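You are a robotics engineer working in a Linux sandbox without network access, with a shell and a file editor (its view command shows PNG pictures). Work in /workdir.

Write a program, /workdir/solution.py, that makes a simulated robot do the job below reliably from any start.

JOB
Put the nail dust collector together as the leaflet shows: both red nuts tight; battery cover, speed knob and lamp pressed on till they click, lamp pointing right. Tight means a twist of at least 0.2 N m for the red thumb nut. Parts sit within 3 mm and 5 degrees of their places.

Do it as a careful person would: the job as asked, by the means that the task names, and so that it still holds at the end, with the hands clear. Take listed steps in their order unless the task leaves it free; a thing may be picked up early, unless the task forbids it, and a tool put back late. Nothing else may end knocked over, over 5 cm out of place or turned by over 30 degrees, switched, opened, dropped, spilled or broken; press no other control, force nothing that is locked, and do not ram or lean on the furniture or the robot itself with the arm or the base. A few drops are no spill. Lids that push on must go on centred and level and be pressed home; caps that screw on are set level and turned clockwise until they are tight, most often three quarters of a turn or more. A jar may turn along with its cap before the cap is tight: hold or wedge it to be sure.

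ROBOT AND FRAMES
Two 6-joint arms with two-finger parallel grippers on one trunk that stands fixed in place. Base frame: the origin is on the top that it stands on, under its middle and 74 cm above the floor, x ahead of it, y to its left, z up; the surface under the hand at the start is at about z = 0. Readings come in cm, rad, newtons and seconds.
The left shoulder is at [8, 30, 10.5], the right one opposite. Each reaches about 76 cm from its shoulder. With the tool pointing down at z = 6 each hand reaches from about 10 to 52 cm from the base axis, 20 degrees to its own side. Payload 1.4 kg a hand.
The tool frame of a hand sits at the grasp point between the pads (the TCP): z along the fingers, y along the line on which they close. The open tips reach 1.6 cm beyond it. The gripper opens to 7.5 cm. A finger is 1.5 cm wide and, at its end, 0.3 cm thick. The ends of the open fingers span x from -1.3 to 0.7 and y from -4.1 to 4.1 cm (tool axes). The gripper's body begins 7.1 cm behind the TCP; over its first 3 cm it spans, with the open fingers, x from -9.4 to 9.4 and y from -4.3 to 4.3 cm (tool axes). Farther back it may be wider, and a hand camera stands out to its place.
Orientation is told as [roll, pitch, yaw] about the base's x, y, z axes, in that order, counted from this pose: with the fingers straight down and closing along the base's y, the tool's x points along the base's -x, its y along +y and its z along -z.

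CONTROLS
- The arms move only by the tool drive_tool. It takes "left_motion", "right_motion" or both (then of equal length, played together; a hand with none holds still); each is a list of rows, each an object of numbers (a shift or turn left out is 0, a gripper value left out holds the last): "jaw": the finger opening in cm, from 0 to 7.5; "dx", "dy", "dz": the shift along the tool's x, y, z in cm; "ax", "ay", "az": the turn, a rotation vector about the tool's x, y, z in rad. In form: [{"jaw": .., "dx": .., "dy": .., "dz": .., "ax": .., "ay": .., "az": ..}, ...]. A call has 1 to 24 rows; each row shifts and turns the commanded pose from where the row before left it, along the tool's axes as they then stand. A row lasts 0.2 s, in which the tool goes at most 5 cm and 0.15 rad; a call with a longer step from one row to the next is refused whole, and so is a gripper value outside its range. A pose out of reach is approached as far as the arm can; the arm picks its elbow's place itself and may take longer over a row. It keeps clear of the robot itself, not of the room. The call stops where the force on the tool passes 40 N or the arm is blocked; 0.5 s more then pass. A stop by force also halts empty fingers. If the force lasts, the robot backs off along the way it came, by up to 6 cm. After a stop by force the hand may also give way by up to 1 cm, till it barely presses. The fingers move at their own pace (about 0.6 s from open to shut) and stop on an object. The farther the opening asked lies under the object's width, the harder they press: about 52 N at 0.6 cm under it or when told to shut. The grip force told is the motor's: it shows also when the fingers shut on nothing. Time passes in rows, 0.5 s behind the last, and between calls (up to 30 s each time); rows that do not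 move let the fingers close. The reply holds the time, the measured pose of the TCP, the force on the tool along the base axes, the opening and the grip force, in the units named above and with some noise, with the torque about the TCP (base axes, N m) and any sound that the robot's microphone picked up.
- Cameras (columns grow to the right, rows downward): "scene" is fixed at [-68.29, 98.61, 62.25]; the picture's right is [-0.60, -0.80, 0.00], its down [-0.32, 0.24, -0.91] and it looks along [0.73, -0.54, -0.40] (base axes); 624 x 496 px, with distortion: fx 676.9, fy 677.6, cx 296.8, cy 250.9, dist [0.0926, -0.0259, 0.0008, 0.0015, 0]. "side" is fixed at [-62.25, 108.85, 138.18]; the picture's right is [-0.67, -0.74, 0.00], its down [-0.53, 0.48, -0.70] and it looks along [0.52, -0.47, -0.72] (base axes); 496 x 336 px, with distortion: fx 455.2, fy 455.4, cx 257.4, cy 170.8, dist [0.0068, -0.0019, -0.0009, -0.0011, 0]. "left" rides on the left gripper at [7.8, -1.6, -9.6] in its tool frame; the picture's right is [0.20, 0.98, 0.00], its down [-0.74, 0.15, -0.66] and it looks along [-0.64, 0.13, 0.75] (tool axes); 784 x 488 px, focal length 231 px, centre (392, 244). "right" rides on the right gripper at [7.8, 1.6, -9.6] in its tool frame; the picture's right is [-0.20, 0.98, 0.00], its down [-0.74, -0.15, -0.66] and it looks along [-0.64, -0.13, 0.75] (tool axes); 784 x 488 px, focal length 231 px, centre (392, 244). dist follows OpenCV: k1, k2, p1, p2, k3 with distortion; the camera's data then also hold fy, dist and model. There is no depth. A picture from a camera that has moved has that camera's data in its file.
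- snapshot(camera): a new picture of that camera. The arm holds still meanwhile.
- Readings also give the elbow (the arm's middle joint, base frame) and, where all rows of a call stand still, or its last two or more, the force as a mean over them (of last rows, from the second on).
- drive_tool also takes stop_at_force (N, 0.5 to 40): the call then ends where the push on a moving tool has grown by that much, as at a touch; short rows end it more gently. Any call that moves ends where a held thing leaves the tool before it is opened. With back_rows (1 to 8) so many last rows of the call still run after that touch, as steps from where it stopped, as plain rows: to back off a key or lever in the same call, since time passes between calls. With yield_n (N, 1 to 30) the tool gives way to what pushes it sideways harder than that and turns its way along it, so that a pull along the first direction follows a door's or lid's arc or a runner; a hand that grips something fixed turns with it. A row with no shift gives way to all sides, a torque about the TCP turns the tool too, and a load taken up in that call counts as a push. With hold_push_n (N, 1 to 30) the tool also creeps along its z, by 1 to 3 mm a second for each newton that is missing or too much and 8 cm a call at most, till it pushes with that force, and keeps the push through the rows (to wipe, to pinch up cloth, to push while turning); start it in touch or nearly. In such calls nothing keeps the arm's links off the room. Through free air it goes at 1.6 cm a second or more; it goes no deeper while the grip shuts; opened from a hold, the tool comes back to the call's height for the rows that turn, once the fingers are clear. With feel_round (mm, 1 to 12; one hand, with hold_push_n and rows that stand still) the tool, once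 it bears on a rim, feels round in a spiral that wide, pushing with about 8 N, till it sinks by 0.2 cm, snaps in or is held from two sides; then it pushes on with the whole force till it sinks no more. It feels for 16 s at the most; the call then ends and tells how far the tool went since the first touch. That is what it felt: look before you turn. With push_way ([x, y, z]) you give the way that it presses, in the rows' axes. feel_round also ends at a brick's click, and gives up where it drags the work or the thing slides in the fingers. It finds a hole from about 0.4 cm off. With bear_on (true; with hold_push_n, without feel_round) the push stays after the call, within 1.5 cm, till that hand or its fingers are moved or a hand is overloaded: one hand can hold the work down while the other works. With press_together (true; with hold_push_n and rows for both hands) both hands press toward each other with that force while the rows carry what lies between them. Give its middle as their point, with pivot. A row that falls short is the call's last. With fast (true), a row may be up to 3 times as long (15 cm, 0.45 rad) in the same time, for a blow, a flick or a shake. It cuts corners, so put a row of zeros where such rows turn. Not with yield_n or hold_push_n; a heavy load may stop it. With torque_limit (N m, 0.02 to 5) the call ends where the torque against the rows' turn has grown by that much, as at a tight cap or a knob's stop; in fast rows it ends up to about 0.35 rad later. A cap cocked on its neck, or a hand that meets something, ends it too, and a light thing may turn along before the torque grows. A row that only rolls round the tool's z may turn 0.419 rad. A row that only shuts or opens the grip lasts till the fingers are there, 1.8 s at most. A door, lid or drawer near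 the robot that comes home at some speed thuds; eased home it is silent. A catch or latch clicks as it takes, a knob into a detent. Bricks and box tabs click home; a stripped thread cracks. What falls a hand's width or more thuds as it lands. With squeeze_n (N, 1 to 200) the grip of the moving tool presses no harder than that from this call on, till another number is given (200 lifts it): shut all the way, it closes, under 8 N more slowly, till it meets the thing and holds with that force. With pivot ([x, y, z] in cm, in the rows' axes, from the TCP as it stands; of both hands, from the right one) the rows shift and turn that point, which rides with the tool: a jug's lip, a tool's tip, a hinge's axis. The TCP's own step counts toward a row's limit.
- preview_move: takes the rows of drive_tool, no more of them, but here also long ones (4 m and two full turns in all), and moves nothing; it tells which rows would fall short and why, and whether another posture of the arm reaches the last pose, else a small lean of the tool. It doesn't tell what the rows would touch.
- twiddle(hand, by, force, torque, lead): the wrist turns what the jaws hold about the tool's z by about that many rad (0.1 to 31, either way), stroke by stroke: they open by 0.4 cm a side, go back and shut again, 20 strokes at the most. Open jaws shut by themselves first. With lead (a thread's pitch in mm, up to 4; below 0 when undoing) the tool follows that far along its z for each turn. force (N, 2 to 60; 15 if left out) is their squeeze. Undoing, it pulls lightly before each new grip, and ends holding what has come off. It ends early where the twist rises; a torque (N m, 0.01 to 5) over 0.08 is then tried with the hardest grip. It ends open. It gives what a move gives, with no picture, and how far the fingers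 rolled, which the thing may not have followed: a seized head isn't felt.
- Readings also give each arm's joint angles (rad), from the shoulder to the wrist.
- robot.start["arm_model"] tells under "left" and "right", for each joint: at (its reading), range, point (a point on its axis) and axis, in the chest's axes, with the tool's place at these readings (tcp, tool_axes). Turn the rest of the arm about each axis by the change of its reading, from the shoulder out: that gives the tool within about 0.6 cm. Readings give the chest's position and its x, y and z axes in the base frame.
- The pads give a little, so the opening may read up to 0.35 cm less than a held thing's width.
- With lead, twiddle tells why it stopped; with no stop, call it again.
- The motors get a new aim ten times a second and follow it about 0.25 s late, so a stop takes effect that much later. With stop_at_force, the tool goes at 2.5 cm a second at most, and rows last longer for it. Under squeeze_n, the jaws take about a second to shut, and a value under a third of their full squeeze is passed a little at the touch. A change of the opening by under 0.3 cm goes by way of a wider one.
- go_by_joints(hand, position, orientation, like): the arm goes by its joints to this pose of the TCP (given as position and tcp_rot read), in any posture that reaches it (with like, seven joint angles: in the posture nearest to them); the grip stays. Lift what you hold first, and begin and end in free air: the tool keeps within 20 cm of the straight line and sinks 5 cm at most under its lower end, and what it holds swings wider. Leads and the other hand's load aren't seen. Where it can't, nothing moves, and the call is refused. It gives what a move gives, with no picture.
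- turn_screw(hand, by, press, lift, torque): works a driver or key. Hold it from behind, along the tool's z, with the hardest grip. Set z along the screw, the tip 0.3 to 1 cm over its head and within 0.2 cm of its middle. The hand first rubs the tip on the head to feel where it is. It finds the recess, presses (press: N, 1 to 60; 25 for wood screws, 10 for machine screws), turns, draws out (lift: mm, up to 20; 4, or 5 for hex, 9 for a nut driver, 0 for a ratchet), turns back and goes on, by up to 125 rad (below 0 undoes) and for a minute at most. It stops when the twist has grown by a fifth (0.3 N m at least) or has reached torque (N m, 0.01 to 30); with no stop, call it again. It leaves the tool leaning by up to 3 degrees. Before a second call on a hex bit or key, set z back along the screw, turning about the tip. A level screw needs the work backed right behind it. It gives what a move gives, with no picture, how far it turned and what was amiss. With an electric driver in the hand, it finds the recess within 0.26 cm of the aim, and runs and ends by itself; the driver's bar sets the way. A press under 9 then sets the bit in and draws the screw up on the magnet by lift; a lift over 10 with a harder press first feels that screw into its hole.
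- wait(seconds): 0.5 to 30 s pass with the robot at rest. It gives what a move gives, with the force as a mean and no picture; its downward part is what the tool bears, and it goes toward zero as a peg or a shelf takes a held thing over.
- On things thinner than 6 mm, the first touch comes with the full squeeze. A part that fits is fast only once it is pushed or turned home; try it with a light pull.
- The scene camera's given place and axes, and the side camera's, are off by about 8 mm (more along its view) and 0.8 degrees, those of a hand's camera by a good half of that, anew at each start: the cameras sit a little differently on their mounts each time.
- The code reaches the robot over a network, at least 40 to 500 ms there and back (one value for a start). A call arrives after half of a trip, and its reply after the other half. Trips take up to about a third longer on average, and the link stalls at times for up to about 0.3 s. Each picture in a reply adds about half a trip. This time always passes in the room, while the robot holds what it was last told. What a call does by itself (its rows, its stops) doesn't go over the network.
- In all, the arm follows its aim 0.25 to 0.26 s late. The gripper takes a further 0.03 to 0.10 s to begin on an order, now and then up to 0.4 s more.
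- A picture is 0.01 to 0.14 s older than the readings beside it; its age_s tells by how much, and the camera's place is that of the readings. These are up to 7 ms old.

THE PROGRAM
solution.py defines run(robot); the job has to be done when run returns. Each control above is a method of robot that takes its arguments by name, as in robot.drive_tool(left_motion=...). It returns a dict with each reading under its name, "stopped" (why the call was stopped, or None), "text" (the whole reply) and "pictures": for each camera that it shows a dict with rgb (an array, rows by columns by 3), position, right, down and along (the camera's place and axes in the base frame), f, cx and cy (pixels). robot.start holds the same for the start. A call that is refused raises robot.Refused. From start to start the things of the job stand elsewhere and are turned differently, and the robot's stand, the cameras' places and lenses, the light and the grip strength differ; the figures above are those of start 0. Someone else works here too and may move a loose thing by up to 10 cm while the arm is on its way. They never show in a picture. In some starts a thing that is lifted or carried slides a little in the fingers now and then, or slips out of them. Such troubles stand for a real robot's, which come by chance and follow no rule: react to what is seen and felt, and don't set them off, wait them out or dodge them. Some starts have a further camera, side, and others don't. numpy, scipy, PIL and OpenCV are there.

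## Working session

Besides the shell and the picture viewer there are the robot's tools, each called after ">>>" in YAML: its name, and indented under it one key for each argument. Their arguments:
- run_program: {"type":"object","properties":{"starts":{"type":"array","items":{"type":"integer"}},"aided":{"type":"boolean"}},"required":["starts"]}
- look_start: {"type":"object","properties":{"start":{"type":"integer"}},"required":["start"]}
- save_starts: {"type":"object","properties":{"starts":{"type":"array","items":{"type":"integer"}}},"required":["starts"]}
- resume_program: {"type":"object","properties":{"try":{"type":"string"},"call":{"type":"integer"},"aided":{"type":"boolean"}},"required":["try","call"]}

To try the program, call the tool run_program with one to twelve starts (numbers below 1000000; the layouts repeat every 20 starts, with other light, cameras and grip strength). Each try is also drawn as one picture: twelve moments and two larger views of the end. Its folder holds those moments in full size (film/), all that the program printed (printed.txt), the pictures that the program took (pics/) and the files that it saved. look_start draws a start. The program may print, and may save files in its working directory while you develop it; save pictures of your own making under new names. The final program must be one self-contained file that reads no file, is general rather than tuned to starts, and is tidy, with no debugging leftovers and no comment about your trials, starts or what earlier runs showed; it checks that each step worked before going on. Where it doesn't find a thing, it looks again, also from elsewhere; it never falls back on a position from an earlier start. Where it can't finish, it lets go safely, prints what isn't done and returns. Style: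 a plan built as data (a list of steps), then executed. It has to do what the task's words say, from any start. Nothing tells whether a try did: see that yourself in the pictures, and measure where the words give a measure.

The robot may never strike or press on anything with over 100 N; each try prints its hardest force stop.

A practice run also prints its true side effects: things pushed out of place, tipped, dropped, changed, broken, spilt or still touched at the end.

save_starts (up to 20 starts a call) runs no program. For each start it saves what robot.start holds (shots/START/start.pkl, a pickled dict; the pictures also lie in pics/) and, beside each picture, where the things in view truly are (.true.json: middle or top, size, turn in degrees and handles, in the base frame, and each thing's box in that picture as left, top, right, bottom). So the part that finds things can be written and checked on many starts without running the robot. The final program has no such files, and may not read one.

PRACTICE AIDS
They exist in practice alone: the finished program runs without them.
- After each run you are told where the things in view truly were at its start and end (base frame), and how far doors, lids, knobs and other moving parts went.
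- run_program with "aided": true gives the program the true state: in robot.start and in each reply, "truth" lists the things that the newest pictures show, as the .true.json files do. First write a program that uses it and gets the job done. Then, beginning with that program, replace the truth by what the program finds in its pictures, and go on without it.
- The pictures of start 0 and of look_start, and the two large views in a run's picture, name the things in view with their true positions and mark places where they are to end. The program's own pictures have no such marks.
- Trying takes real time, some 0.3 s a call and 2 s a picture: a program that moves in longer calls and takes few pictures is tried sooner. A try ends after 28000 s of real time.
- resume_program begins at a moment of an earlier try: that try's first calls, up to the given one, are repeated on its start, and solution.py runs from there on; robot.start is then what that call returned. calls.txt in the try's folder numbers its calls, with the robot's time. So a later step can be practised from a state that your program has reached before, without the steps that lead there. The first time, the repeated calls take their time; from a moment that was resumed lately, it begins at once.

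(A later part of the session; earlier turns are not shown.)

```bash
cd /workdir && cat src/e_vision.py src/f_scene.py src/g_finder.py
```

```text
# ---------------------------------------------------------------- pictures

# A colour is (lightness over the table's, red over green, blue over green) as logarithms: middle, leeway.
COLOURS = {
    "white": ((0.8, 0.02, -0.02), (0.5, 0.12, 0.16)),
    "paper": ((0.4, 0.04, -0.08), (0.9, 0.2, 0.3)),
    "black": ((-0.8, 0, 0), (0.6, 0.15, 0.2)),
    "teal": ((0.3, -0.46, -0.03), (0.8, 0.22, 0.18)),
    "copper": ((0.5, 0.2, -0.1), (1.0, 0.14, 0.18)),
    "blue": ((-0.1, -0.46, 0.6), (0.8, 0.3, 0.3)),
    "mauve": ((0.15, 0.06, 0.08), (0.5, 0.1, 0.14)),
    "red": ((-0.2, 1.02, -0.1), (0.9, 0.35, 0.25)),
    "pink": ((0.4, 0.38, 0.1), (0.7, 0.15, 0.15)),
    "purple": ((0, 0.36, 0.5), (0.7, 0.18, 0.2)),
}


def likeness(colour, rgb, table_tone):
    red, green, blue = np.moveaxis(np.log(rgb + np.float32(5)), -1, 0)
    values = ((red + green + blue) / 3 - table_tone, red - green, blue - green)
    return np.exp(-0.5 * sum(((value - middle) / leeway) ** 2 for value, middle, leeway in zip(values, *COLOURS[colour])))


def sample(image, pixels):
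    return cv2.remap(image, pixels.astype(np.float32), None, cv2.INTER_LINEAR)


def edge_field(image, blur, faint):
    """Edge direction (as a doubled angle) at each pixel, fading out where the contrast is faint."""
    image = cv2.GaussianBlur(image, (0, 0), blur)
    gx, gy = cv2.Sobel(image, -1, 1, 0, scale=blur / 8), cv2.Sobel(image, -1, 0, 1, scale=blur / 8)
    xx, yy, xy = (cv2.transform(a * b, np.ones((1, 3))) for a, b in ((gx, gx), (gy, gy), (gx, gy)))
    return np.dstack([xx - yy, 2 * xy]) / (xx + yy + faint ** 2)[..., None]


@dataclass
class Sighting:
    """What one picture says about the twist between a shape's expected and its true pose."""
    twist: np.ndarray
    info: np.ndarray
    pull: np.ndarray
    match: float
    tint: float
    length: float


class View:
    """One picture of a hand camera, with the state of the arms when it was taken."""

    def __init__(self, arm, picture, arms):
        self.arm, self.rgb, self.focal = arm, picture["rgb"], picture["f"]
        self.centre = np.array([picture["cx"], picture["cy"]]) - 0.5
        self.size = np.array(self.rgb.shape[1::-1])
        self.joints = arm.joints
        self.play, self.nudge = arm.play, np.zeros(6)
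        self.own_hand = hand_solids(arm.gap)
        self.balls = [np.concatenate(part) for part in
                      zip(*(each.balls(each.joints, [k for k in LINK_BALLS if k < 6 or each is not arm]) for each in arms))]
        table = apply(inv(self.camera), lattice(np.arange(5, 68, 3.0), np.arange(-60, 61, 3.0), [0]))
        table = sample(self.rgb, self.project(table)[None])[0][~self.hides(table)]
        self.table_tone = float(np.log(np.median(table if len(table) > 20 else self.rgb) + 5))

    @property
    def tool(self):
        return self.arm.model(self.joints, self.play) @ from_twist(self.nudge)

    @property
    def camera(self):
        return self.tool @ self.arm.mount

    def tones(self):
        """The picture on a scale on which equal contrasts give equal steps."""
        return cv2.LUT(self.rgb, np.log(np.arange(256, dtype=np.float32) + 60))

    def project(self, points):
        return points[..., :2] / np.maximum(points[..., 2:], 0.01) * self.focal + self.centre

    def rays(self, pixels):
        return unit(np.c_[(pixels - self.centre) / self.focal, np.ones(len(pixels))])

    def hides(self, points, bodies=()):
        """Which points (in the camera's axes) lie outside the picture, or behind the robot or the bodies."""
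        tool = self.tool
        camera = tool @ self.arm.mount
        hidden = (abs(self.project(points) - self.centre) > self.size / 2 - 5).any(1)
        centres, radii = self.balls
        hidden |= (ray_gap(np.zeros(3), points, apply(inv(camera), centres)) < radii).any(1)
        for shape, pose in [(s, tool @ p) for s, p in self.own_hand] + list(bodies):
            into = inv(pose) @ camera
            hidden |= shape.hides(into[:3, 3], apply(into, points), 0.1)
        return hidden

    def shows(self, points, bodies):
        """How sharply each point of the base frame shows."""
        points = apply(inv(self.camera), points)
        return ~self.hides(points, bodies) / np.maximum(norm(points), 25) ** 2

    def trace(self, shape, index, pose):
        """Pixels, unit normals and weights of edge samples, and how a twist moves them along the normals."""
        points, tangents = apply(pose, shape.points[index]), shape.tangents[index] @ pose[:3, :3].T
        depth = points[:, 2:]
        along = (tangents[:, :2] * depth - points[:, :2] * tangents[:, 2:]) * self.focal / depth ** 2
        normals = unit(along)[:, ::-1] * [-1, 1]
        slope = np.c_[normals, -(normals * points[:, :2]).sum(1) / depth[:, 0]] * self.focal / depth @ pose[:3, :3]
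        return (self.project(points), normals, shape.weights[index] * norm(along),
                np.c_[slope, np.cross(shape.points[index], slope)])

    def sight(self, shape, pose, doubt, hides):
        """Fits the shape's edges near this pose, whose twist has the covariance `doubt`."""
        def showing(at):
            index = shape.facing(inv(at)[:3, 3])
            return index[~hides(apply(at, shape.points[index]))]

        index = showing(pose)
        if len(index) < 12:
            return None
        tones = self.tones()
        twist = self.hunt(tones, shape, index, pose, doubt)
        index = showing(pose @ from_twist(twist))
        if len(index) < 12:
            return None
        tones = cv2.GaussianBlur(tones, (0, 0), 0.7)
        for reach in (5, 4, 3, 2.5, 2.5, 2.5):
            pixels, normals, lengths, slopes = self.trace(shape, index, pose @ from_twist(twist))
            offsets, strengths = nearest_edges(tones, pixels, normals, reach)
            weights = 0.4 * lengths * strengths / (1 + (3 * offsets / reach) ** 2) ** 2
            info = slopes.T @ (slopes * weights[:, None])
            pull = slopes.T @ (weights * offsets) + info @ twist
            twist = np.linalg.solve(info + inv(2 * doubt), pull)
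        match = np.average(strengths * (abs(offsets) < 1), weights=lengths)
        return Sighting(twist, info, pull, match, self.tint(shape, pose @ from_twist(twist), hides), lengths.sum())

    def tint(self, shape, pose, hides):
        """How well the colour at the shape's spots fits; 0.5 if none of them shows."""
        spots = apply(pose, shape.spots)
        showing = ~hides(spots)
        if not showing.any():
            return 0.5
        return likeness(shape.colour, sample(self.rgb, self.project(spots[None, showing])), self.table_tone).mean()

    def hunt(self, tones, shape, index, pose, doubt):
        """The twist, among many drawn from the doubt, under which most edges run as expected."""
        random = np.random.default_rng(0)
        index = random.permutation(index)[:160]
        pixels, normals, lengths, slopes = self.trace(shape, index, pose)
        blur = np.sqrt(np.average(((slopes @ doubt) * slopes).sum(1), weights=lengths))
        low = np.clip(pixels.min(0) - 6 * blur - 10, 0, self.size - 20).astype(int)
        high = np.clip(pixels.max(0) + 6 * blur + 10, low + 20, self.size).astype(int)
        tones = tones[low[1]:high[1], low[0]:high[0]]
        doubled = np.c_[normals[:, 0] ** 2 - normals[:, 1] ** 2, 2 * normals.prod(1)].astype(np.float32)
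        root = np.linalg.cholesky(doubt)
        best, width = np.zeros((1, 6)), 1.6
        while blur * width > 0.9:
            draws = np.vstack([best, best[random.integers(len(best), size=700)] + width * random.normal(size=(700, 6))])
            points = apply((pose @ from_twist(draws @ root.T)).astype(np.float32), shape.points[index].astype(np.float32))
            found = sample(edge_field(tones, np.clip(blur * width / 4, 0.9, 3.5), 0.015), self.project(points) - low)
            agreement = np.maximum(np.einsum("dpk,pk->dp", found, doubled), 0) ** 2
            score = agreement @ lengths / lengths.sum() - 0.002 * (draws ** 2).sum(1)
            best, width = draws[np.argsort(-score)[:15]], width / 2.2
        return root @ best[0]


def nearest_edges(tones, pixels, normals, reach):
    """Offset along each normal to the likeliest edge within reach, and how sure that edge is."""
    steps = np.arange(-reach - 1, reach + 1.01, 0.5)
    across = pixels[:, None] + steps[:, None] * normals[:, None]
    along = normals[:, None, ::-1] * [1, -1]
    lanes = [sample(tones, across + k * along) for k in (-1.3, 0, 1.3)]
    profile = sum(lanes) / 3
    lengthwise = norm(lanes[2] - lanes[0])[:, 1:-1] / 2.6
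    contrast = np.maximum(norm(profile[:, 2:] - profile[:, :-2]), 1e-6) / 0.035
    parallel = (contrast * 0.035 > 2 * lengthwise)[:, 1:-1]
    before, here, after = contrast[:, :-2], contrast[:, 1:-1], contrast[:, 2:]
    offsets = steps[2:-2] + np.clip(0.25 * (before - after) / np.minimum(before - 2 * here + after, -1e-6), -0.5, 0.5)
    peaks = np.where((here > before) & (here >= after) & parallel, here, 0)
    best = np.arange(len(pixels)), (peaks / (peaks + 2) * np.exp(-(steps[2:-2] / reach) ** 2)).argmax(1)
    return offsets[best], peaks[best] ** 2 / (peaks[best] ** 2 + 1)


def calibrate_mount(views):
    """Finds how a camera sits on its hand from where the fingers show in its pictures."""
    arm = views[0].arm
    outline, to_tool = finger_outline(SIDES[arm.hand], arm.gap), adjoint(arm.told_mount)
    doubt = to_tool @ spread(0.35, 0.22) @ to_tool.T
    sightings = [view.sight(outline, inv(arm.told_mount), doubt, lambda points: points[:, Z] < 0) for view in views]
    best = sorted(sightings, key=lambda sighting: sighting.match)[len(views) // 3:]
    twist = np.linalg.solve(sum(s.info for s in best) / 3 + inv(doubt), sum(s.pull for s in best) / 3)
    arm.mount = inv(from_twist(twist)) @ arm.told_mount


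def shared_features(views):
    """For pairs of pictures: their numbers and the rays to the features that show in both."""
    sift, matcher, found = cv2.SIFT_create(600, contrastThreshold=0.015), cv2.BFMatcher(), []
    for view in views:
        points, descriptors = sift.detectAndCompute(cv2.cvtColor(view.rgb, cv2.COLOR_RGB2GRAY), None)
        rays = view.rays(np.reshape([point.pt for point in points], (-1, 2)))
        free = ~view.hides(100 * rays)
        found.append((rays[free], descriptors[free] if free.any() else []))
    for (i, (rays_i, marks_i)), (j, (rays_j, marks_j)) in itertools.combinations(enumerate(found), 2):
        if min(len(marks_i), len(marks_j)) < 12:
            continue
        pairs = np.array([(a.queryIdx, a.trainIdx) for a, b in matcher.knnMatch(marks_i, marks_j, 2)
                          if a.distance < 0.7 * b.distance])
        if len(pairs) >= 12:
            yield i, j, rays_i[pairs[:, 0]], rays_j[pairs[:, 1]]


# ---------------------------------------------------------------- what is known of the scene

NUDGE = spread(0.08, 0.2)
FLAT = spread([0.5, 0.5, 0.01], [0.02, 0.02, 3])
LOOSE = spread(0.3, 4)
RECOGNISED = 0.5
ROUND = 15 * DEG


class Thing:
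    """A rigid thing; its pose is kept relative to what carries it (the table, an arm or the housing)."""

    def __init__(self, name, shape, period=2 * np.pi):
        self.name, self.shape, self.period = name, shape, period
        self.carrier, self.local, self.found = None, None, False

    @property
    def pose(self):
        return self.local if self.carrier is None else self.carrier.pose @ self.local

    def discernible(self, doubt):
        """This covariance without the turn about its own axis if the thing is round."""
        scale = np.r_[np.ones(5), 1 if self.period > ROUND else 0.05]
        return doubt * np.outer(scale, scale)


def misfit(thing, pose):
    """Covariance of a sighting's error that comes from a shape being slightly unlike the real thing."""
    depth = np.r_[inv(pose)[:3, 3] * 0.08 / thing.shape.radius, 0, 0, 0]
    return spread(0.02, 0.08 + 1 / thing.shape.radius) + np.outer(depth, depth)


class Scene:
    """Joint estimate (a Kalman filter) of the arms' errors and the poses of all things."""

    def __init__(self, arms, things):
        self.arms, self.things = arms, things
        doubts = [np.diag(ERROR_DEVIATIONS ** 2)] * len(arms) + [np.eye(6)] * len(things)
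        ends = np.cumsum([len(doubt) for doubt in doubts])
        self.slots = {owner: slice(end - len(doubt), end) for owner, doubt, end in zip(arms + things, doubts, ends)}
        self.doubt = block_diag(*doubts)
        for arm in arms:
            self.anchor(arm)

    def anchor(self, arm):
        """Uses that the readings place the fingers within millimetres in the middle of the arm's range."""
        read = arm.foot @ shift(33.7, 0, 1.5) @ DOWN
        joints, info = solve(arm.foot, read), inv(spread(0.35, 90))
        change, self.doubt, _ = self.weigh(self.tool_slopes(arm, joints, 0), 0, info,
                                           info @ to_twist(inv(arm.model(joints, 0)) @ read))
        self.correct(change)

    def known(self, but=()):
        return [thing for thing in self.things if thing.found and thing not in but]

    def carried(self, carrier):
        return [thing for thing in self.known() if thing.carrier is carrier]

    def put(self, thing, pose, doubt, carrier=None):
        """Starts the estimate of a thing afresh at this pose in the base frame."""
        thing.carrier, thing.local = carrier, pose if carrier is None else inv(carrier.pose) @ pose
        thing.found, slot = True, self.slots[thing]
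        self.doubt[slot] = self.doubt[:, slot] = 0
        self.unsettle(thing, doubt)

    def unsettle(self, thing, doubt):
        self.doubt[self.slots[thing], self.slots[thing]] += thing.discernible(doubt)

    def tool_slopes(self, arm, joints, play):
        """How the tool's twist in this posture depends on the estimate."""
        slopes = np.zeros((6, len(self.doubt)))
        varied = arm.model(joints, play, arm.errors + 1e-6 * np.eye(len(arm.errors)))
        slopes[:, self.slots[arm]] = to_twist(inv(arm.model(joints, play)) @ varied).T / 1e-6
        return slopes

    def expect(self, view, thing):
        """A thing's pose before the camera, and how its twist depends on the estimate and on the view's nudge."""
        slopes = np.zeros((6, len(self.doubt)))
        slopes[:, self.slots[thing]] = np.eye(6)
        if thing.carrier is view.arm:
            return inv(view.arm.mount) @ thing.local, slopes, np.zeros((6, 6))
        if isinstance(thing.carrier, Thing):
            slopes[:, self.slots[thing.carrier]] = adjoint(inv(thing.local))
        from_tool = inv(view.tool) @ thing.pose
        by_nudge = -adjoint(inv(from_tool))
        return inv(view.arm.mount) @ from_tool, slopes + by_nudge @ self.tool_slopes(view.arm, view.joints, view.play), by_nudge

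    def correct(self, change):
        for arm in self.arms:
            arm.errors = arm.errors + change[self.slots[arm]]
        for thing in self.known():
            thing.local = thing.local @ from_twist(change[self.slots[thing]])

    def weigh(self, slopes, noise, info, pull):
        """Kalman step: the change of the estimate, its new doubt, and the weighted surprise."""
        shared = self.doubt @ slopes.T
        damping = inv(np.eye(len(info)) + info @ (slopes @ shared + noise))
        doubt = self.doubt - shared @ damping @ info @ shared.T
        return shared @ damping @ pull, (doubt + doubt.T) / 2, damping @ pull

    def calibrate(self, views):
        """Tunes the arms' errors till the rays to features that two pictures share meet."""
        pairs = list(shared_features(views))
        noise, total = block_diag(*[NUDGE] * len(views)), np.zeros(len(self.doubt))
        for tolerance in np.geomspace(0.08, 0.003, 12):
            cameras = [view.camera for view in views]
            to_base = [adjoint(view.tool) for view in views]
            info, pull = np.zeros_like(noise), np.zeros(len(noise))
            for i, j, first, second in pairs:
                a, b = first @ cameras[i][:3, :3].T, second @ cameras[j][:3, :3].T
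                start, end = cameras[i][:3, 3], cameras[j][:3, 3]
                normal = np.cross(a, b)
                by_a, by_b = np.cross(a, np.cross(b, end - start)), np.cross(b, np.cross(end - start, a))
                scale = np.sqrt(norm(by_a) ** 2 + norm(by_b) ** 2 + 1)
                miss = normal @ (end - start) / scale
                rows = np.c_[np.c_[-normal, by_a - np.cross(start, normal)] @ to_base[i],
                             np.c_[normal, by_b + np.cross(end, normal)] @ to_base[j]] / scale[:, None]
                weights = min(1, 30 / len(a)) / tolerance ** 2 / (1 + (miss / tolerance) ** 2) ** 2
                index = np.r_[6 * i:6 * i + 6, 6 * j:6 * j + 6]
                info[np.ix_(index, index)] += rows.T @ (rows * weights[:, None])
                pull[index] -= rows.T @ (weights * miss)
            slopes = np.vstack([self.tool_slopes(view.arm, view.joints, view.play) for view in views])
            pull += info @ (slopes @ total + np.concatenate([view.nudge for view in views]))
            change, doubt, surprise = self.weigh(slopes, noise, info, pull)
            self.correct(change - total)
            total = change
            for view, nudge in zip(views, (noise @ surprise).reshape(-1, 6)):
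                view.nudge = nudge
        self.doubt = doubt

    def predict(self, view, thing):
        """A thing's pose before the camera and the covariance of its twist."""
        pose, slopes, by_nudge = self.expect(view, thing)
        return pose, slopes @ self.doubt @ slopes.T + by_nudge @ NUDGE @ by_nudge.T

    def sight(self, view, thing, more_doubt=0):
        pose, doubt = self.predict(view, thing)
        bodies = [(other.shape, other.pose) for other in self.known([thing])]
        return view.sight(thing.shape, pose, doubt + more_doubt, lambda points: view.hides(points, bodies))

    def surprises(self, view, thing, sighting):
        pose, doubt = self.predict(view, thing)
        damping = inv(np.eye(6) + sighting.info @ (doubt + misfit(thing, pose)))
        return sighting.twist @ damping @ sighting.info @ sighting.twist > 25

    def recognise(self, view, thing):
        """Sights a thing where it should be or else close by, in which case it is taken to have moved."""
        steady = self.sight(view, thing)
        if steady is None or steady.match > 0.7 and not self.surprises(view, thing, steady):
            return steady
        jump = thing.discernible(FLAT if thing.carrier is None else LOOSE)
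        moved = self.sight(view, thing, jump)
        margin = -0.05 if self.surprises(view, thing, steady) else 0.1
        if moved and moved.match > max(steady.match + margin, RECOGNISED):
            self.unsettle(thing, jump * self.surprises(view, thing, moved))
            return moved
        return steady

    def rate(self, thing, views):
        """How well a thing's edges and colour fit in the pictures that show it best."""
        bodies = [(other.shape, other.pose) for other in self.known([thing])]

        def showing(view):
            points = apply(inv(view.camera) @ thing.pose, thing.shape.points[::len(thing.shape.points) // 25])
            return np.mean(~view.hides(points, bodies)) ** 2 / norm(points).mean()

        sightings = [self.sight(view, thing) for view in sorted(views, key=showing)[-4:]]
        return np.mean([s.match * s.tint for s in sightings if s] or 0)

    def observe(self, view, things):
        """Updates the estimate from a picture; returns those of the things that should show but do not."""
        view.nudge = np.zeros(6)
        sightings = {thing: self.recognise(view, thing) for thing in things}
        self.last = sightings
        seen = {thing: s for thing, s in sightings.items() if s and s.match > RECOGNISED}
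        if seen:
            poses, slopes, by_nudge = zip(*(self.expect(view, thing) for thing in seen))
            slopes, by_nudge = np.vstack(slopes), np.vstack(by_nudge)
            noise = by_nudge @ NUDGE @ by_nudge.T + block_diag(*map(misfit, seen, poses))
            change, self.doubt, surprise = self.weigh(slopes, noise, block_diag(*[s.info for s in seen.values()]),
                                                      np.concatenate([s.pull for s in seen.values()]))
            self.correct(change)
            view.nudge = NUDGE @ by_nudge.T @ surprise
        return [thing for thing, s in sightings.items() if s and thing not in seen and s.length > 15 * thing.shape.radius]


# ---------------------------------------------------------------- finding things

WALL = 72
TABLE = ((1, -85), (WALL + 2, 75))


class Chart:
    """Pictures laid over one another on level planes, where a thing's outline and colour can be sought."""

    CELL = 0.4

    def __init__(self, views, bodies, area=TABLE):
        self.views = [(view, inv(view.camera)) for view in views]
        self.bodies, self.layers, self.shares = bodies, {}, {}
        self.grid = np.stack(np.meshgrid(*[np.arange(*ends, self.CELL) for ends in zip(*area)], [0], indexing="ij"),
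                             -1)[:, :, 0].astype(np.float32)

    def share(self, z):
        """How much each picture counts at each cell, by how well it shows it."""
        level = 3 * (z // 3) + 2.9
        if level not in self.shares:
            coarse = cv2.resize(self.grid, None, fx=0.25, fy=0.25) + [0, 0, level]
            weights = []
            for view, into in self.views:
                points = apply(into, coarse.reshape(-1, 3))
                sharpness = max(inv(into)[Z, 3] - level, 0) / np.maximum(norm(points), 25) ** 3
                weights.append((sharpness * ~view.hides(points, self.bodies)).reshape(coarse.shape[:2]))
            self.shares[level] = np.float32(weights / (np.sum(weights, 0) + 4e-5))
        return self.shares[level]

    def layer(self, z, colour=None):
        """Edge directions at this height, or the likeness to a colour."""
        if (z, colour) not in self.layers:
            total = np.zeros(self.grid.shape[:2] + (1 if colour else 2,), np.float32)
            for (view, into), share in zip(self.views, self.share(z)):
                pixels = view.project(cv2.transform(self.grid, (into @ shift(z=z))[:3]))
                found = (likeness(colour, sample(view.rgb, pixels), view.table_tone)[..., None] if colour
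                         else edge_field(sample(view.tones(), pixels), 0.8, 0.04))
                total += found * cv2.resize(share, total.shape[1::-1])[..., None]
            self.layers[z, colour] = total
        return self.layers[z, colour]

    def stamp(self, images, points, weights):
        """Weighted mean of the images, each read at its point's offset from every cell."""
        total = np.zeros(self.grid.shape[:2], np.float32)
        for image, cells, weight in zip(images, np.round(points[:, :2] / self.CELL).astype(int), weights / sum(weights)):
            source, target = (tuple(slice(max(s * c, 0), max(n + min(s * c, 0), 0)) for c, n in zip(cells, total.shape))
                              for s in (1, -1))
            total[target] += np.float32(weight) * image[source]
        return total

    def candidates(self, shape, stance, period):
        """Yields (score, pose) for a shape that rests in this stance, best first."""
        random = np.random.default_rng(0)
        index = shape.facing(apply(inv(stance), [[0, 0, 1000]])[0])
        index = index[abs(shape.tangents[index] @ stance[Z, :3]) < 0.5]
        index = random.choice(index, 100, p=shape.weights[index] / shape.weights[index].sum())
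        heights = [np.round(apply(stance, points)[:, Z] * 2) / 2 for points in (shape.points[index], shape.spots)]
        bearings = np.arange(12) * np.pi / 6
        edges = {z: np.maximum(np.tensordot(np.float32([np.cos(bearings), np.sin(bearings)]), self.layer(z), (0, 2)), 0)
                 for z in set(heights[0])}
        tints = [self.layer(z, shape.colour)[..., 0] for z in heights[1]]
        best, best_yaw = np.zeros((2,) + self.grid.shape[:2])
        for yaw in np.arange(0, period + 1e-6, 0.7 / norm(apply(stance, shape.points)[:, :2]).max()):
            pose = turn(Z, yaw) @ stance
            dx, dy, _ = pose[:3, :3] @ shape.tangents[index].T
            ways = np.round(np.arctan2(-dy, dx) * 12 / np.pi).astype(int) % 12
            score = self.stamp([edges[z][way] for z, way in zip(heights[0], ways)], apply(pose, shape.points[index]),
                               np.ones(len(index)))
            score *= self.stamp(tints, apply(pose, shape.spots), np.ones(len(tints)))
            best_yaw[score > best] = yaw
            best = np.maximum(best, score)
        while best.max() > 0.03:
            cell = np.unravel_index(best.argmax(), best.shape)
            yield best[cell], shift(*self.grid[cell]) @ turn(Z, best_yaw[cell]) @ stance
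            best[norm(self.grid - self.grid[cell]) < 2] = 0
```

```bash
cd /workdir && cat src/h_parts.py src/i_planner.py src/j_driver.py; cat dev_rec.py x14.py x13.py p.sh tr.sh
```

```text
# ---------------------------------------------------------------- the parts

TILTS = np.array([0, 7, 14, 21, 28, 34, 39, -8, -16, -24]) * DEG
ROLLS = np.array([0, 6, -6, 11, -11, 16, -16]) * DEG
HOVER = 1.2
WIDE, NARROW = 1.8, 0.9


@dataclass
class Grip:
    """The tool's pose on a part, the shift by which the hand comes and goes, and the widths that it grips and passes."""
    pose: np.ndarray
    standoff: np.ndarray
    width: float
    girth: float

    @property
    def tilt(self):
        return np.arccos(min(-self.pose[Z, Z], 1))

    def opening(self, spare):
        return min(self.girth + spare, MAX_JAW)

    def ways(self, poses, rolls=0.0):
        """Pairs of tool poses, on the part and at the standoff, with the hand leaning sideways by the rolls."""
        tool = shift(z=0.35 * self.width * np.sin(np.abs(rolls))) @ self.pose @ shift(z=1) @ turn(X, rolls) @ shift(z=-1)
        return np.stack([poses @ tool, poses @ self.standoff @ tool], -3)


def grips_on(shape, width, height, degrees=(0,)):
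    """The grips with the tips at this height, closing at these angles from y, that keep the hand off the shape."""
    def clearance(poses, gap):
        return min(solid.distance(apply(inv(poses @ at), above).reshape(-1, 3), 1).min(initial=1) for solid, at in hand_solids(gap))

    grips, above = [], shape.points[shape.points[:, Z] > height + 4]
    for tilt, way in lattice(TILTS, np.radians(degrees)):
        pose = shift(z=height + 0.63 * abs(np.sin(tilt))) @ turn(Z, way) @ turn(Y, -tilt) @ DOWN @ shift(0.15, 0, -TIP)
        ahead, up = 0, shape.points[:, Z].max() - height + HOVER
        if len(above):
            ahead, up = (-3.3, 5) if np.cos(way) > 0.6 else (3.3, 2.5)
        for girth in width + np.arange(4):
            grip = Grip(pose, shift(ahead * np.cos(way), ahead * np.sin(way), up), width, girth)
            if clearance(pose, width) > 0.12 and clearance(np.linspace(*grip.ways(np.eye(4)), 6), grip.opening(NARROW)) > 0.75:
                grips.append(grip)
                break
    return grips


class Part(Thing):
    """A loose part: how it may be gripped and where it goes in the housing.

    It looks the same after a turn by `period`. It starts to engage `travel` above its seat,
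    and it is in once it has sunk below `home`.
    """

    def __init__(self, name, shape, period, seat, travel, home, *holds):
        super().__init__(name, shape, period)
        self.seat, self.travel, self.home = shift(*seat), travel, home
        self.twins = turn(Z, np.arange(0, 2 * np.pi - 1e-6, period))
        self.grips = [grip for hold in holds for grip in grips_on(shape, *hold)]
        self.grip, self.seated = None, False


def make_parts():
    half, whole, ear_top = np.pi, 2 * np.pi, FLOOR + 2.4
    return [
        Part("filter", filter_shape(), half, (*WELL, LEDGE), DECK - LEDGE, 0.6, (1.0, 1.45), (4.86, 1.45, [90])),
        Part("grille", grille_shape(), half, (*WELL, REBATE), DECK - REBATE, 0.27, (0.86, 0.65), (3.9, 0.65, [90])),
        Part("fan", fan_shape(), half, (*WELL, FLOOR), STUD_TOP - FLOOR - 2.03, 0.2, (3.58, 2.7, range(0, 180, 15))),
        Part("battery cover", cover_shape(), half, (*BAY, DECK), 1.3, 0.5, (4.42, 0.55, [90])),
        Part("battery", battery_shape(), half, (*BAY, BAY_FLOOR), DECK - BAY_FLOOR, 0.45, (3.6, 1.3, [90]), (6.92, 1.3)),
        Part("brush", brush_shape(), ROUND, (*BRUSH_HOLE, BAY_FLOOR), DECK - BAY_FLOOR, 0.45, (3.58, 4.2)),
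        Part("wrist rest", rest_shape(), half, (0, REST_PINS[0][1], DECK), 0.81, 0.38, (4.74, 0.8)),
        Part("speed knob", knob_shape(), ROUND, (*SHAFT, DECK + 0.05), 1.0, 0.5, (2.6, 0.5)),
        Part("first nut", nut_shape(), ROUND, (*STUDS[0], ear_top), STUD_TOP - ear_top, 0.8, (2.52, 0.5)),
        Part("second nut", nut_shape(), ROUND, (*STUDS[1], ear_top), STUD_TOP - ear_top, 0.8, (2.52, 0.5)),
        Part("lamp", lamp_shape(), whole, (*LAMP_PIN, DECK + 0.05), 1.0, 0.5, (2.22, 2.15, range(0, 360, 15))),
    ]
# ---------------------------------------------------------------- planning

CRUISE = 14
DETOUR = 3
LEVERS = np.array([40, 30, 25, 10, 15, 12])


def raised(pose, height):
    return shift(z=height) @ pose


class Planner:
    """Chooses grips, places and routes that the arms can reach without touching anything."""

    def __init__(self, scene):
        self.scene = scene

    def room_at(self, points, but=(), limit=3):
        """Distance from each point to the mast and the known things, up to the limit."""
        flat = points.reshape(-1, 3)
        gaps = MAST.distance(flat, limit)
        for thing in self.scene.known(but):
            gaps = np.minimum(gaps, thing.shape.distance(apply(inv(thing.pose), flat), limit))
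        return gaps.reshape(points.shape[:-1])

    def room(self, arm, joints, gap, but=(), loads=()):
        """For each posture, the least distance from the arm and its loads to anything else, the other arm being parked."""
        probes = [hand_probes(SIDES[arm.hand], gap)]
        for load in loads:
            points = apply(load.local, load.shape.outline)
            probes.append(np.c_[points, np.zeros(len(points))])
        probes = np.vstack(probes)
        hand, links = (apply(arm.model(joints, 0), probes[:, :3]), probes[:, 3]), arm.balls(joints, (1, 2, 3, 5))
        gaps = [ball_gap(hand, arm.balls(joints, (0, 1)))]
        for centres, radii in (hand, links):
            free = np.minimum(self.room_at(centres, [*but, *loads], radii.max() + 3), centres[..., Z])
            gaps.append((np.minimum(free, WALL - centres[..., X]) - radii).min(-1))
            gaps += [ball_gap((centres, radii), other.balls(other.parked, LINK_BALLS))
                     for other in self.scene.arms if other is not arm]
        return np.min(gaps, 0)

    def route(self, arm, goal):
        """Postures from the arm's aim to the goal, raised and drawn in as needed, and a pace for each."""
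        loads = self.scene.carried(arm)
        ends = np.array([arm.aim, goal])
        if leeway(goal) < 0:
            raise Trouble("a pose is out of the %s arm's reach" % arm.hand)
        least = np.minimum(self.room(arm, ends, arm.gap, loads=loads) - 0.15, 0.25)

        def room(joints):
            gaps = np.full(joints.shape[:-1], -np.inf)
            possible = leeway(joints) > min(0.01, leeway(ends).min() - 1e-3)
            if possible.any():
                gaps[possible] = np.concatenate([self.room(arm, some, arm.gap, loads=loads) for some in batches(joints[possible])])
            return gaps

        def needed(joints):
            return (least + 0.16 * abs(joints[:, None] - ends) @ LEVERS).min(1, initial=1.3)

        line = between(*ends, 2.5)
        for ups, backs in ((12, 1), (14, 6)):
            grid = withdrawn(line[:, None, None], 1.8 * np.arange(ups)[:, None], 3.0 * np.arange(backs))
            gaps = room(grid)
            tolls = 0.3 * np.maximum(CRUISE - arm.motor_pose(grid)[..., Z, 3], 0) + np.maximum(3 - gaps, 0)
            cells = cheapest_way(gaps > needed(line)[:, None, None], tolls)
            if cells is not None:
                return grid[cells], np.clip(gaps[cells] / 3, 0.35, 1)
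        way = random_way(ends, lambda joints: room(joints) > needed(joints))
        return way, np.full(len(way), 0.4)

    def crowding(self, arm, part, way, opening):
        """How tight it is for the hand on the way between two poses; infinite if it would touch."""
        ends = arm.joints_for(raised(way, np.array([0.3, 0])))
        if leeway(ends).min() < 0.015:
            return np.inf
        room = self.room(arm, np.linspace(*ends, 3), opening, [part]).min()
        return 0.3 / (room - 0.15) if room > 0.2 else np.inf

    def best_way(self, arm, part, ways, opening, tolls=0, bound=np.inf):
        """The least cost under the bound among these pairs of tool poses, and which pair has it."""
        strains, best = strain(arm, ways) + tolls, (np.inf, 0)
        for k in np.argsort(strains, None):
            if strains.flat[k] + 0.2 >= min(best[0], bound):
                break
            index = np.unravel_index(k, strains.shape)
            best = min(best, (strains[index] + self.crowding(arm, part, ways[index], opening), k))
        return best[0], np.unravel_index(best[1], strains.shape)

    def placing(self, arm, part, poses, grip):
        """The cost of putting the part at the best of these poses with this grip, and that pose."""
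        ways = grip.ways(poses)
        tolls = strain(arm, raised(ways[:, :1], part.travel + HOVER)) / 2 + 2 * grip.tilt + 1 / (MAX_JAW - grip.width)
        cost, index = self.best_way(arm, part, ways, grip.opening(NARROW), tolls)
        return cost, poses[index]

    def mountings(self, part, seat):
        """(cost, arm, grip) for each way to put the part on its seat, best first."""
        return sorted(((self.placing(arm, part, seat @ part.twins, grip)[0], arm, grip)
                       for arm in self.scene.arms for grip in part.grips), key=lambda option: option[0])

    def picking(self, part, pose, options):
        """The best of these (toll, arm, grip) for a part at this pose: cost, arm, the grip as it then lies, and roll."""
        best = np.inf, None, None, 0
        rolls = ROLLS[:1] if isinstance(part.carrier, Thing) else ROLLS
        for toll, arm, grip in options:
            tolls = toll + 2 * grip.tilt + 12 * abs(rolls) + 1 / (MAX_JAW - grip.width)
            cost, (t, r) = self.best_way(arm, part, grip.ways(pose @ part.twins[:, None], rolls), grip.opening(WIDE), tolls, best[0])
            if cost < best[0]:
                best = cost, arm, replace(grip, pose=part.twins[t] @ grip.pose), rolls[r]
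        return best

    def resting_place(self, arm, part, mountings):
        """A free place on the table for the held part, from where it can be taken with a grip that suits its seat."""
        poses = shift(*lattice(np.arange(16, 50, 3.0), np.arange(-42, 43, 3.0)).T)[:, None] @ turn(Z, np.arange(12) * np.pi / 6)
        room = self.room_at(apply(poses, part.shape.outline), [part], 7).min(-1)
        costs = strain(arm, part.grip.ways(poses)) + np.where(room > 1.5, 6 / np.maximum(room, 1), np.inf)
        poses, costs = poses[costs < np.inf], costs[costs < np.inf]
        onward = [toll + strain(other, grip.ways(poses[:, None] @ part.twins[::len(part.twins) // 6 + 1])).min(1)
                  for toll, other, grip in mountings[:5]]
        best = np.inf, None
        for k in np.argsort(costs + np.min(onward, 0).clip(0, 20))[:30]:
            cost = costs[k] + self.placing(arm, part, poses[[k]], part.grip)[0] + min(self.picking(part, poses[k], mountings[:5])[0], 20)
            if cost < best[0]:
                best = cost, poses[k]
        if best[1] is None:
            raise Trouble("there is no place to put the %s down" % part.name)
        return best[1]

    def stroke(self, arm, part, axis):
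        """The longest run of angles, in clockwise order, through which the hand can swing round a part on this axis."""
        grip = part.grips[0]
        x, y, _ = apply(inv(axis), arm.foot[None, :3, 3])[0]
        angles = np.arctan2(-y, -x) - np.arange(-23, 24) * 6 * DEG
        joints = [arm.joints_for(raised(tools, 0.3)) for tools in np.swapaxes(grip.ways(axis @ turn(Z, angles)), 0, 1)]
        free = leeway(np.array(joints)).min(0) > 0.04
        if free.any():
            free[free] = self.room(arm, joints[0][free], grip.opening(NARROW), [part]) > 0.6
        return angles[free & (np.cumsum(~free) == np.bincount(np.cumsum(~free), free).argmax())]


def strain(arm, ways):
    """How awkward these runs of tool poses are for the joints; infinite if out of reach."""
    joints = arm.rough_joints_for(ways)
    spare = leeway(joints).min(-1) - 0.02
    stretch = np.maximum(0.8 - joints[..., 2].min(-1), 0)
    return np.where(spare > 0.01, 0.06 / np.maximum(spare, 0.01) + 0.1 * abs(joints[..., 0, 5]) + 2 * stretch, np.inf)


def ball_gap(some, others):
    """Least distance between two sets of balls, each given as (centres, radii)."""
    (a, a_radii), (b, b_radii) = some, others
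    squares = (a * a).sum(-1)[..., None] + (b * b).sum(-1)[..., None, :] - 2 * a @ np.swapaxes(b, -1, -2)
    return (np.sqrt(abs(squares)) - a_radii[:, None] - b_radii).min((-1, -2))


def batches(items, size=300):
    return np.array_split(items, len(items) // size + 1)


def between(start, end, step):
    return np.linspace(start, end, int(abs(end - start) @ LEVERS / step) + 2)


def random_way(ends, free):
    """Postures from one end to the other, found by growing trees of free moves from both till they meet."""
    random, trees = np.random.default_rng(), [[[end]] for end in ends]
    for first in [0, 1] * 400:
        target = ends[first] + random.normal(size=6) * 20 ** random.random() / LEVERS
        for tree in trees[first], trees[1 - first]:
            branch = min(tree, key=lambda way: norm((way[-1] - target) * LEVERS))
            line = between(branch[-1], target, 0.8)[1:]
            reached = np.logical_and.accumulate(free(line))
            tree.append([*branch, *line[reached]])
            target = tree[-1][-1]
        if reached.all():
            return np.array(trees[0][-1] + trees[1][-1][::-1])
    raise Trouble("there is no free way for the arm")


def cheapest_way(free, tolls):
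    """Free cells on the cheapest way along a grid's first axis, where each step ahead pays a toll; None if blocked."""
    cells = np.argwhere(free)
    if not (free[0, 0, 0] and free[-1, 0, 0]):
        return None
    a, b = KDTree(cells).query_pairs(1.5, output_type="ndarray").T
    costs = norm(cells[a] - cells[b]) + (cells[a, 0] != cells[b, 0]) * np.maximum(tolls[free][a], tolls[free][b])
    _, previous = dijkstra(csr_matrix((costs, (a, b)), (len(cells),) * 2), False, 0, True)
    way = [np.searchsorted(cells[:, 0], len(free) - 1)]
    while way[-1] > 0:
        way.append(previous[way[-1]])
    return tuple(cells[way[::-1]].T) if way[-1] == 0 else None


# ---------------------------------------------------------------- moving

ROW_KEYS = ("dx", "dy", "dz", "ax", "ay", "az")
ROWS_PER_CALL = 24


class Driver:
    """Turns wished-for postures into calls to the robot and keeps the arms' readings current."""

    def __init__(self, robot, arms):
        self.robot, self.arms = robot, arms
        self.clicks = []

    def call(self, control, **arguments):
        try:
            reply = getattr(self.robot, control)(**arguments)
        except self.robot.Refused as refusal:
            raise Trouble("%s was refused: %s" % (control, refusal)) from refusal
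        for arm in self.arms:
            arm.note(reply)
            if arm.hand + "_motion" in arguments:
                self.clicks += [(sound, arm.pose[:3, 3]) for sound in re.findall("snap|pop", str(reply.get("heard")))]
        return reply

    def picture(self, arm):
        return View(arm, self.robot.snapshot(camera=arm.hand)["pictures"][arm.hand], self.arms)

    def outlook(self, arm, joints):
        """A stand-in view that tells what would show from this posture."""
        moved = copy(arm)
        moved.joints = joints
        return View(moved, self.robot.start["pictures"][arm.hand], [moved])

    def follow(self, ways, pace=1.0, jaw=None, still=0, **options):
        """Leads each arm from its aim through its postures, easing in and out; returns the last reply."""
        timed = {}
        for arm, postures in ways.items():
            knots = np.vstack([arm.aim, postures])
            if np.isnan(knots).any():
                raise Trouble("a pose is out of the %s arm's reach" % arm.hand)
            dense = np.vstack([knots[0], *np.linspace(knots[:-1], knots[1:], 11, axis=1)[:, 1:]])
            tools = arm.motor_pose(dense)
            steps = to_twist(inv(tools[:-1]) @ tools[1:])
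            rows = np.max([norm(steps[:, :3]) / 4, norm(steps[:, 3:]) / 0.14, abs(np.diff(dense, axis=0)).max(1) / 0.16], 0)
            timed[arm] = dense, np.r_[0, np.cumsum(rows / np.repeat(pace * np.ones(len(knots) - 1), 10) + 1e-9)]
        count = int(np.ceil(max(clock[-1] for _, clock in timed.values())))
        shares = np.cumsum([0, 0.5] + [1] * (count - 1) + [0.5, 0.2] if count > 1 else [0, 1])
        motions, passed = {}, {}
        for arm, (dense, clock) in timed.items():
            passed[arm] = np.transpose([np.interp(shares / shares[-1] * clock[-1], clock, joint) for joint in dense.T])
            tools = arm.motor_pose(passed[arm])
            motions[arm] = [dict(zip(ROW_KEYS, row)) for row in to_twist(inv(tools[:-1]) @ tools[1:]).tolist()] + [{}] * still
            if jaw is not None:
                motions[arm][0]["jaw"] = float(jaw)
        for first in range(0, len(shares) - 1 + still, ROWS_PER_CALL):
            for arm in ways:
                for arm.aim in passed[arm][first:first + ROWS_PER_CALL + 1]:
                    arm.pass_through(np.clip(arm.passed, arm.aim - STICKING, arm.aim + STICKING))
            reply = self.call("drive_tool", **options,
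                              **{arm.hand + "_motion": rows[first:first + ROWS_PER_CALL] for arm, rows in motions.items()})
            if reply["stopped"]:
                for arm in ways:
                    arm.aim = arm.joints
                break
        return reply

    def move(self, ways, **options):
        """The same through free air, where any stop is trouble."""
        reply = self.follow(ways, **options)
        for arm in ways:
            arm.aim = np.clip(arm.aim, arm.joints - 2 * STICKING, arm.joints + 2 * STICKING)
        if reply["stopped"]:
            raise Trouble(reply["stopped"])
        return reply

    @staticmethod
    def line(arm, tool):
        """Postures along the straight line from the arm's aim to this true pose."""
        start = arm.tool_at(arm.aim)
        return arm.joints_for(start @ from_twist(np.linspace(0, 1, 7)[1:, None] * to_twist(inv(start) @ tool)))

    def glide(self, arm, tool, pace=0.4, **options):
        return self.move({arm: self.line(arm, tool)}, pace=pace, **options)

    def settle(self, arm, tool, tolerance, tries=6):
        """Corrects for the joints' friction till the fingertips lie where this pose puts them."""
        wanted = arm.joints_for(tool)
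        for _ in range(tries):
            if norm((arm.pose - tool)[:3] @ [0, 0, TIP, 1] * [1, 1, 0.7]) < tolerance:
                break
            aim = arm.aim + 0.8 * (wanted - arm.joints)
            self.move({arm: np.clip(aim, wanted - 1.5 * STICKING, wanted + 1.5 * STICKING)})


import pickle as _pk, time as _tm, traceback as _tb, os as _os, sys as _sys, types as _ty
cv2.setNumThreads(1)
np.set_printoptions(precision=2,suppress=True,linewidth=220,floatmode='fixed',sign=' ')
_U=np.array([1,1,1,DEG,DEG,DEG])
class _P(_pk.Pickler):
    def persistent_id(s,o):
        if isinstance(o,Rec): return 'robot'
        if isinstance(o,(type,_ty.FunctionType)) and o.__module__==Rec.__module__ and globals().get(o.__name__) is o: return o.__name__
class _L(_pk.Unpickler):
    def persistent_load(s,k): return s.robot if k=='robot' else globals()[k]
def save_state(job,name):
    with open(name+'.pkl','wb') as f: _P(f).dump(job)
    print('STATE',name,'call',job.driver.robot.n)
def load_state(path,robot):
    l=_L(open(path,'rb'));l.robot=robot;job=l.load()
    for t in job.scene.things: t.__dict__.setdefault('found',t.local is not None);t.__dict__.setdefault('seated',t.carrier is job.housing)
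    job.__dict__.setdefault('pressed',set());job.driver.__dict__.setdefault('clicks',[])
    for a in job.arms: a.note(robot.start)
    if not robot.start.get('pictures') or len(robot.start['pictures'])<2: robot.start=dict(robot.start,pictures=_pk.load(open('/workdir/shots/0/start.pkl','rb'))['pictures'])
    for p in make_parts():
        q=job.parts[p.name];q.__dict__={**p.__dict__,**{k:v for k,v in q.__dict__.items() if k in('local','carrier','grip','seated','found')}}
    for a in job.arms: a.__dict__.setdefault('parked',posture(SIDES[a.hand]*.9,22,27,.2,0,0))
    job.housing.shape=housing_shape()
    return job
class Rec:
    """dev wrapper: records calls"""
    def __init__(s,robot): s._r=robot; s.start=robot.start; s.Refused=robot.Refused; s.n=0; s.truth=None; s.f=open('log.pkl','wb'); _pk.dump(s.start,s.f)
    def __getattr__(s,name):
        if name.startswith('_'): raise AttributeError(name)
        def f(**k):
            s.n+=1
            try: o=getattr(s._r,name)(**k)
            except s.Refused as e: _pk.dump((name,k,str(e)),s.f); print('REFUSED',e); raise
            _pk.dump((name,k,o if s.n<42 else {a:b for a,b in o.items() if a!='pictures'}),s.f);s.f.flush();s.truth=o.get('truth') or s.truth
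            if name!='snapshot':
                h=k.get('hand') or ('left' if 'left_motion' in k else 'right')
                std=('_position:','_tcp_rot:','_force:','_ft_torque:','_finger_gap:','_joint angles:','_elbow:','chest ','joints allow')
                extra=[l for l in o['text'].split('\n') if not l.startswith('t:') and not any(x in l for x in std)]
                print(f"  #{s.n} t{o['t']} {h[0]}",np.array(o[h+'_position']),'F',o[h+'_force'],o[h+'_ft_torque'],'g',o[h+'_finger_gap'],o[h+'_gripper_force'],{a:b for a,b in k.items() if 'motion' not in a} or '',o['stopped'] or '',extra or '')
            return o
        return f
_look=Job.look
def _dev_look(s,arm,*a,**k):
    before={t:t.pose for t in s.scene.known()}
    pic=s.driver.picture
    keep=[]
    s.driver.picture=lambda arm:(keep.append(pic(arm)),keep[-1])[1]
    err=None
    try: r=_look(s,arm,*a,**k)
    except Trouble as e: err=e
    finally: del s.driver.picture
    n=s.driver.robot.n;v=keep[-1]
    print(f' look #{n}','nudge',v.nudge/_U,'|'.join(f" {t.name.split()[-1]} {x.match:.2f}/{x.tint:.2f}/{x.length:.0f}"+(str(to_twist(inv(before[t])@t.pose)/_U) if t in before and t.local is not None and (t.carrier is arm or norm((before[t]-t.pose)[:3,3])>.05) else '') for t,x in s.scene.last.items() if x))
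    with open('looks.pkl','ab') as f: _pk.dump(dict(n=n,f=v.focal,balls=v.balls,hand=arm.hand,camera=v.camera,tool=v.tool,joints=v.joints,play=v.play,gap=arm.gap,poses={t.name:t.pose for t in s.scene.known()},held=[t.name for t in s.scene.known() if t.carrier is arm],jpg=cv2.imencode('.png',v.rgb[:,:,::-1])[1],truth=s.driver.robot.truth),f)
    if err: raise err
    return r
Job.look=_dev_look
def true_rel(job,name):
    T=job.driver.robot.truth or []
    print('  TRUE',[(t['name'],t['centre'],t['yaw'],t['tilt'],t['foot_top_z'],{k:v for k,v in t.items() if k not in('name','centre','yaw','tilt','foot_top_z','size','box')} or '') for t in T if name.split()[-1] in t['name'] or 'housing' in t['name']])
def off(job,part):
    rel=inv(job.housing.pose@part.seat)@part.pose@part.twins
    tw=to_twist(rel);return tw[norm(tw[:,3:]).argmin()]
def true_off(job,part):
    T=job.driver.robot.truth or []
    key={'battery':'battery pack'}.get(part.name,part.name.split()[-1])
    H=[t for t in T if 'housing' in t['name']];P=[t for t in T if key in t['name']]
    if not P or part.local is None or not hasattr(part,'seat'): return ''
    p=min(P,key=lambda t:norm(np.array(t['centre'])-part.pose[:3,3]))
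    if not H: return f"{p['centre']} tilt {p['tilt']}"
    h=H[0];d=turn(Z,-h['yaw']*DEG)[:2,:2]@(np.array(p['centre'])-h['centre'])[:2]-part.seat[:2,3]-[1.66*(key=='lamp'),0]
    return f"T{d} z{p['foot_top_z'][0]-part.seat[2,3]:.2f} yaw{wrap(p['yaw']-h['yaw'],360):.0f} tilt{p['tilt']}"
def DEV(job,part,*a): print('   >',part.name,*a,true_off(job,part))
def dev_steps(job,ks,stop=False):
    res=[]
    for k in ks:
        print('=== STEP',k,describe(PLAN[k]),'cpu',round(_tm.process_time()));save_state(job,f's{k}')
        try: ok=perform(job,PLAN[k])
        except Exception as e: _tb.print_exc(file=_sys.stdout);ok=False
        if not ok:
            res.append(describe(PLAN[k]));print('=== FAILED',k);save_state(job,f'fail{k}')
            if stop: break
            try: job.recover(None);job.withdraw()
            except Exception as e: _tb.print_exc(file=_sys.stdout);break
    save_state(job,'end');print(' '*2500);print('FAILED' if res else 'ALL OK',res)
ATTEMPTS=3
def run(robot):
    R=Rec(robot);job=Job(R)
    dev_steps(job,range(len(PLAN)))
ATTEMPTS=2
def run(robot):
    R=Rec(robot);job=load_state('/workdir/runs/026_start10/s12.pkl',R);R.n=248
    for p in job.scene.carried(job.housing): job.scene.unsettle(p,spread(.1,1))
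    dev_steps(job,[11,12,13,14])
#!/bin/bash
# p.sh run start
cat /workdir/runs/$(printf %03d $1)_start$2/printed.txt | sed -E "s/'(left|right)_mean[^']*'(, )?//g; s/'stops so far[^']*'(, )?//; s/\[\]//; s/ +/ /g" | cut -c1-${W:-260}
#!/bin/bash
# tr.sh run : troubles
for d in runs/$(printf %03d $1)_start*; do s=${d##*start}; echo "--- $s"; W=400 bash p.sh $1 $s | awk '/^ #/{n=$1} /^(place|press on|tighten|survey|withdraw|inspect|check)[a-z ]*:|Error|Trouble:/{print n, substr($0,1,130)} /heard/&&!/heard: snap/{print n, substr($0,index($0,"heard"),60)}' | awk '{k=$0; sub(/^[^ ]* /,"",k); if(k==p){printf " +"} else {printf "\n%s",$0}; p=k}' | tail -n +2; echo; done
```

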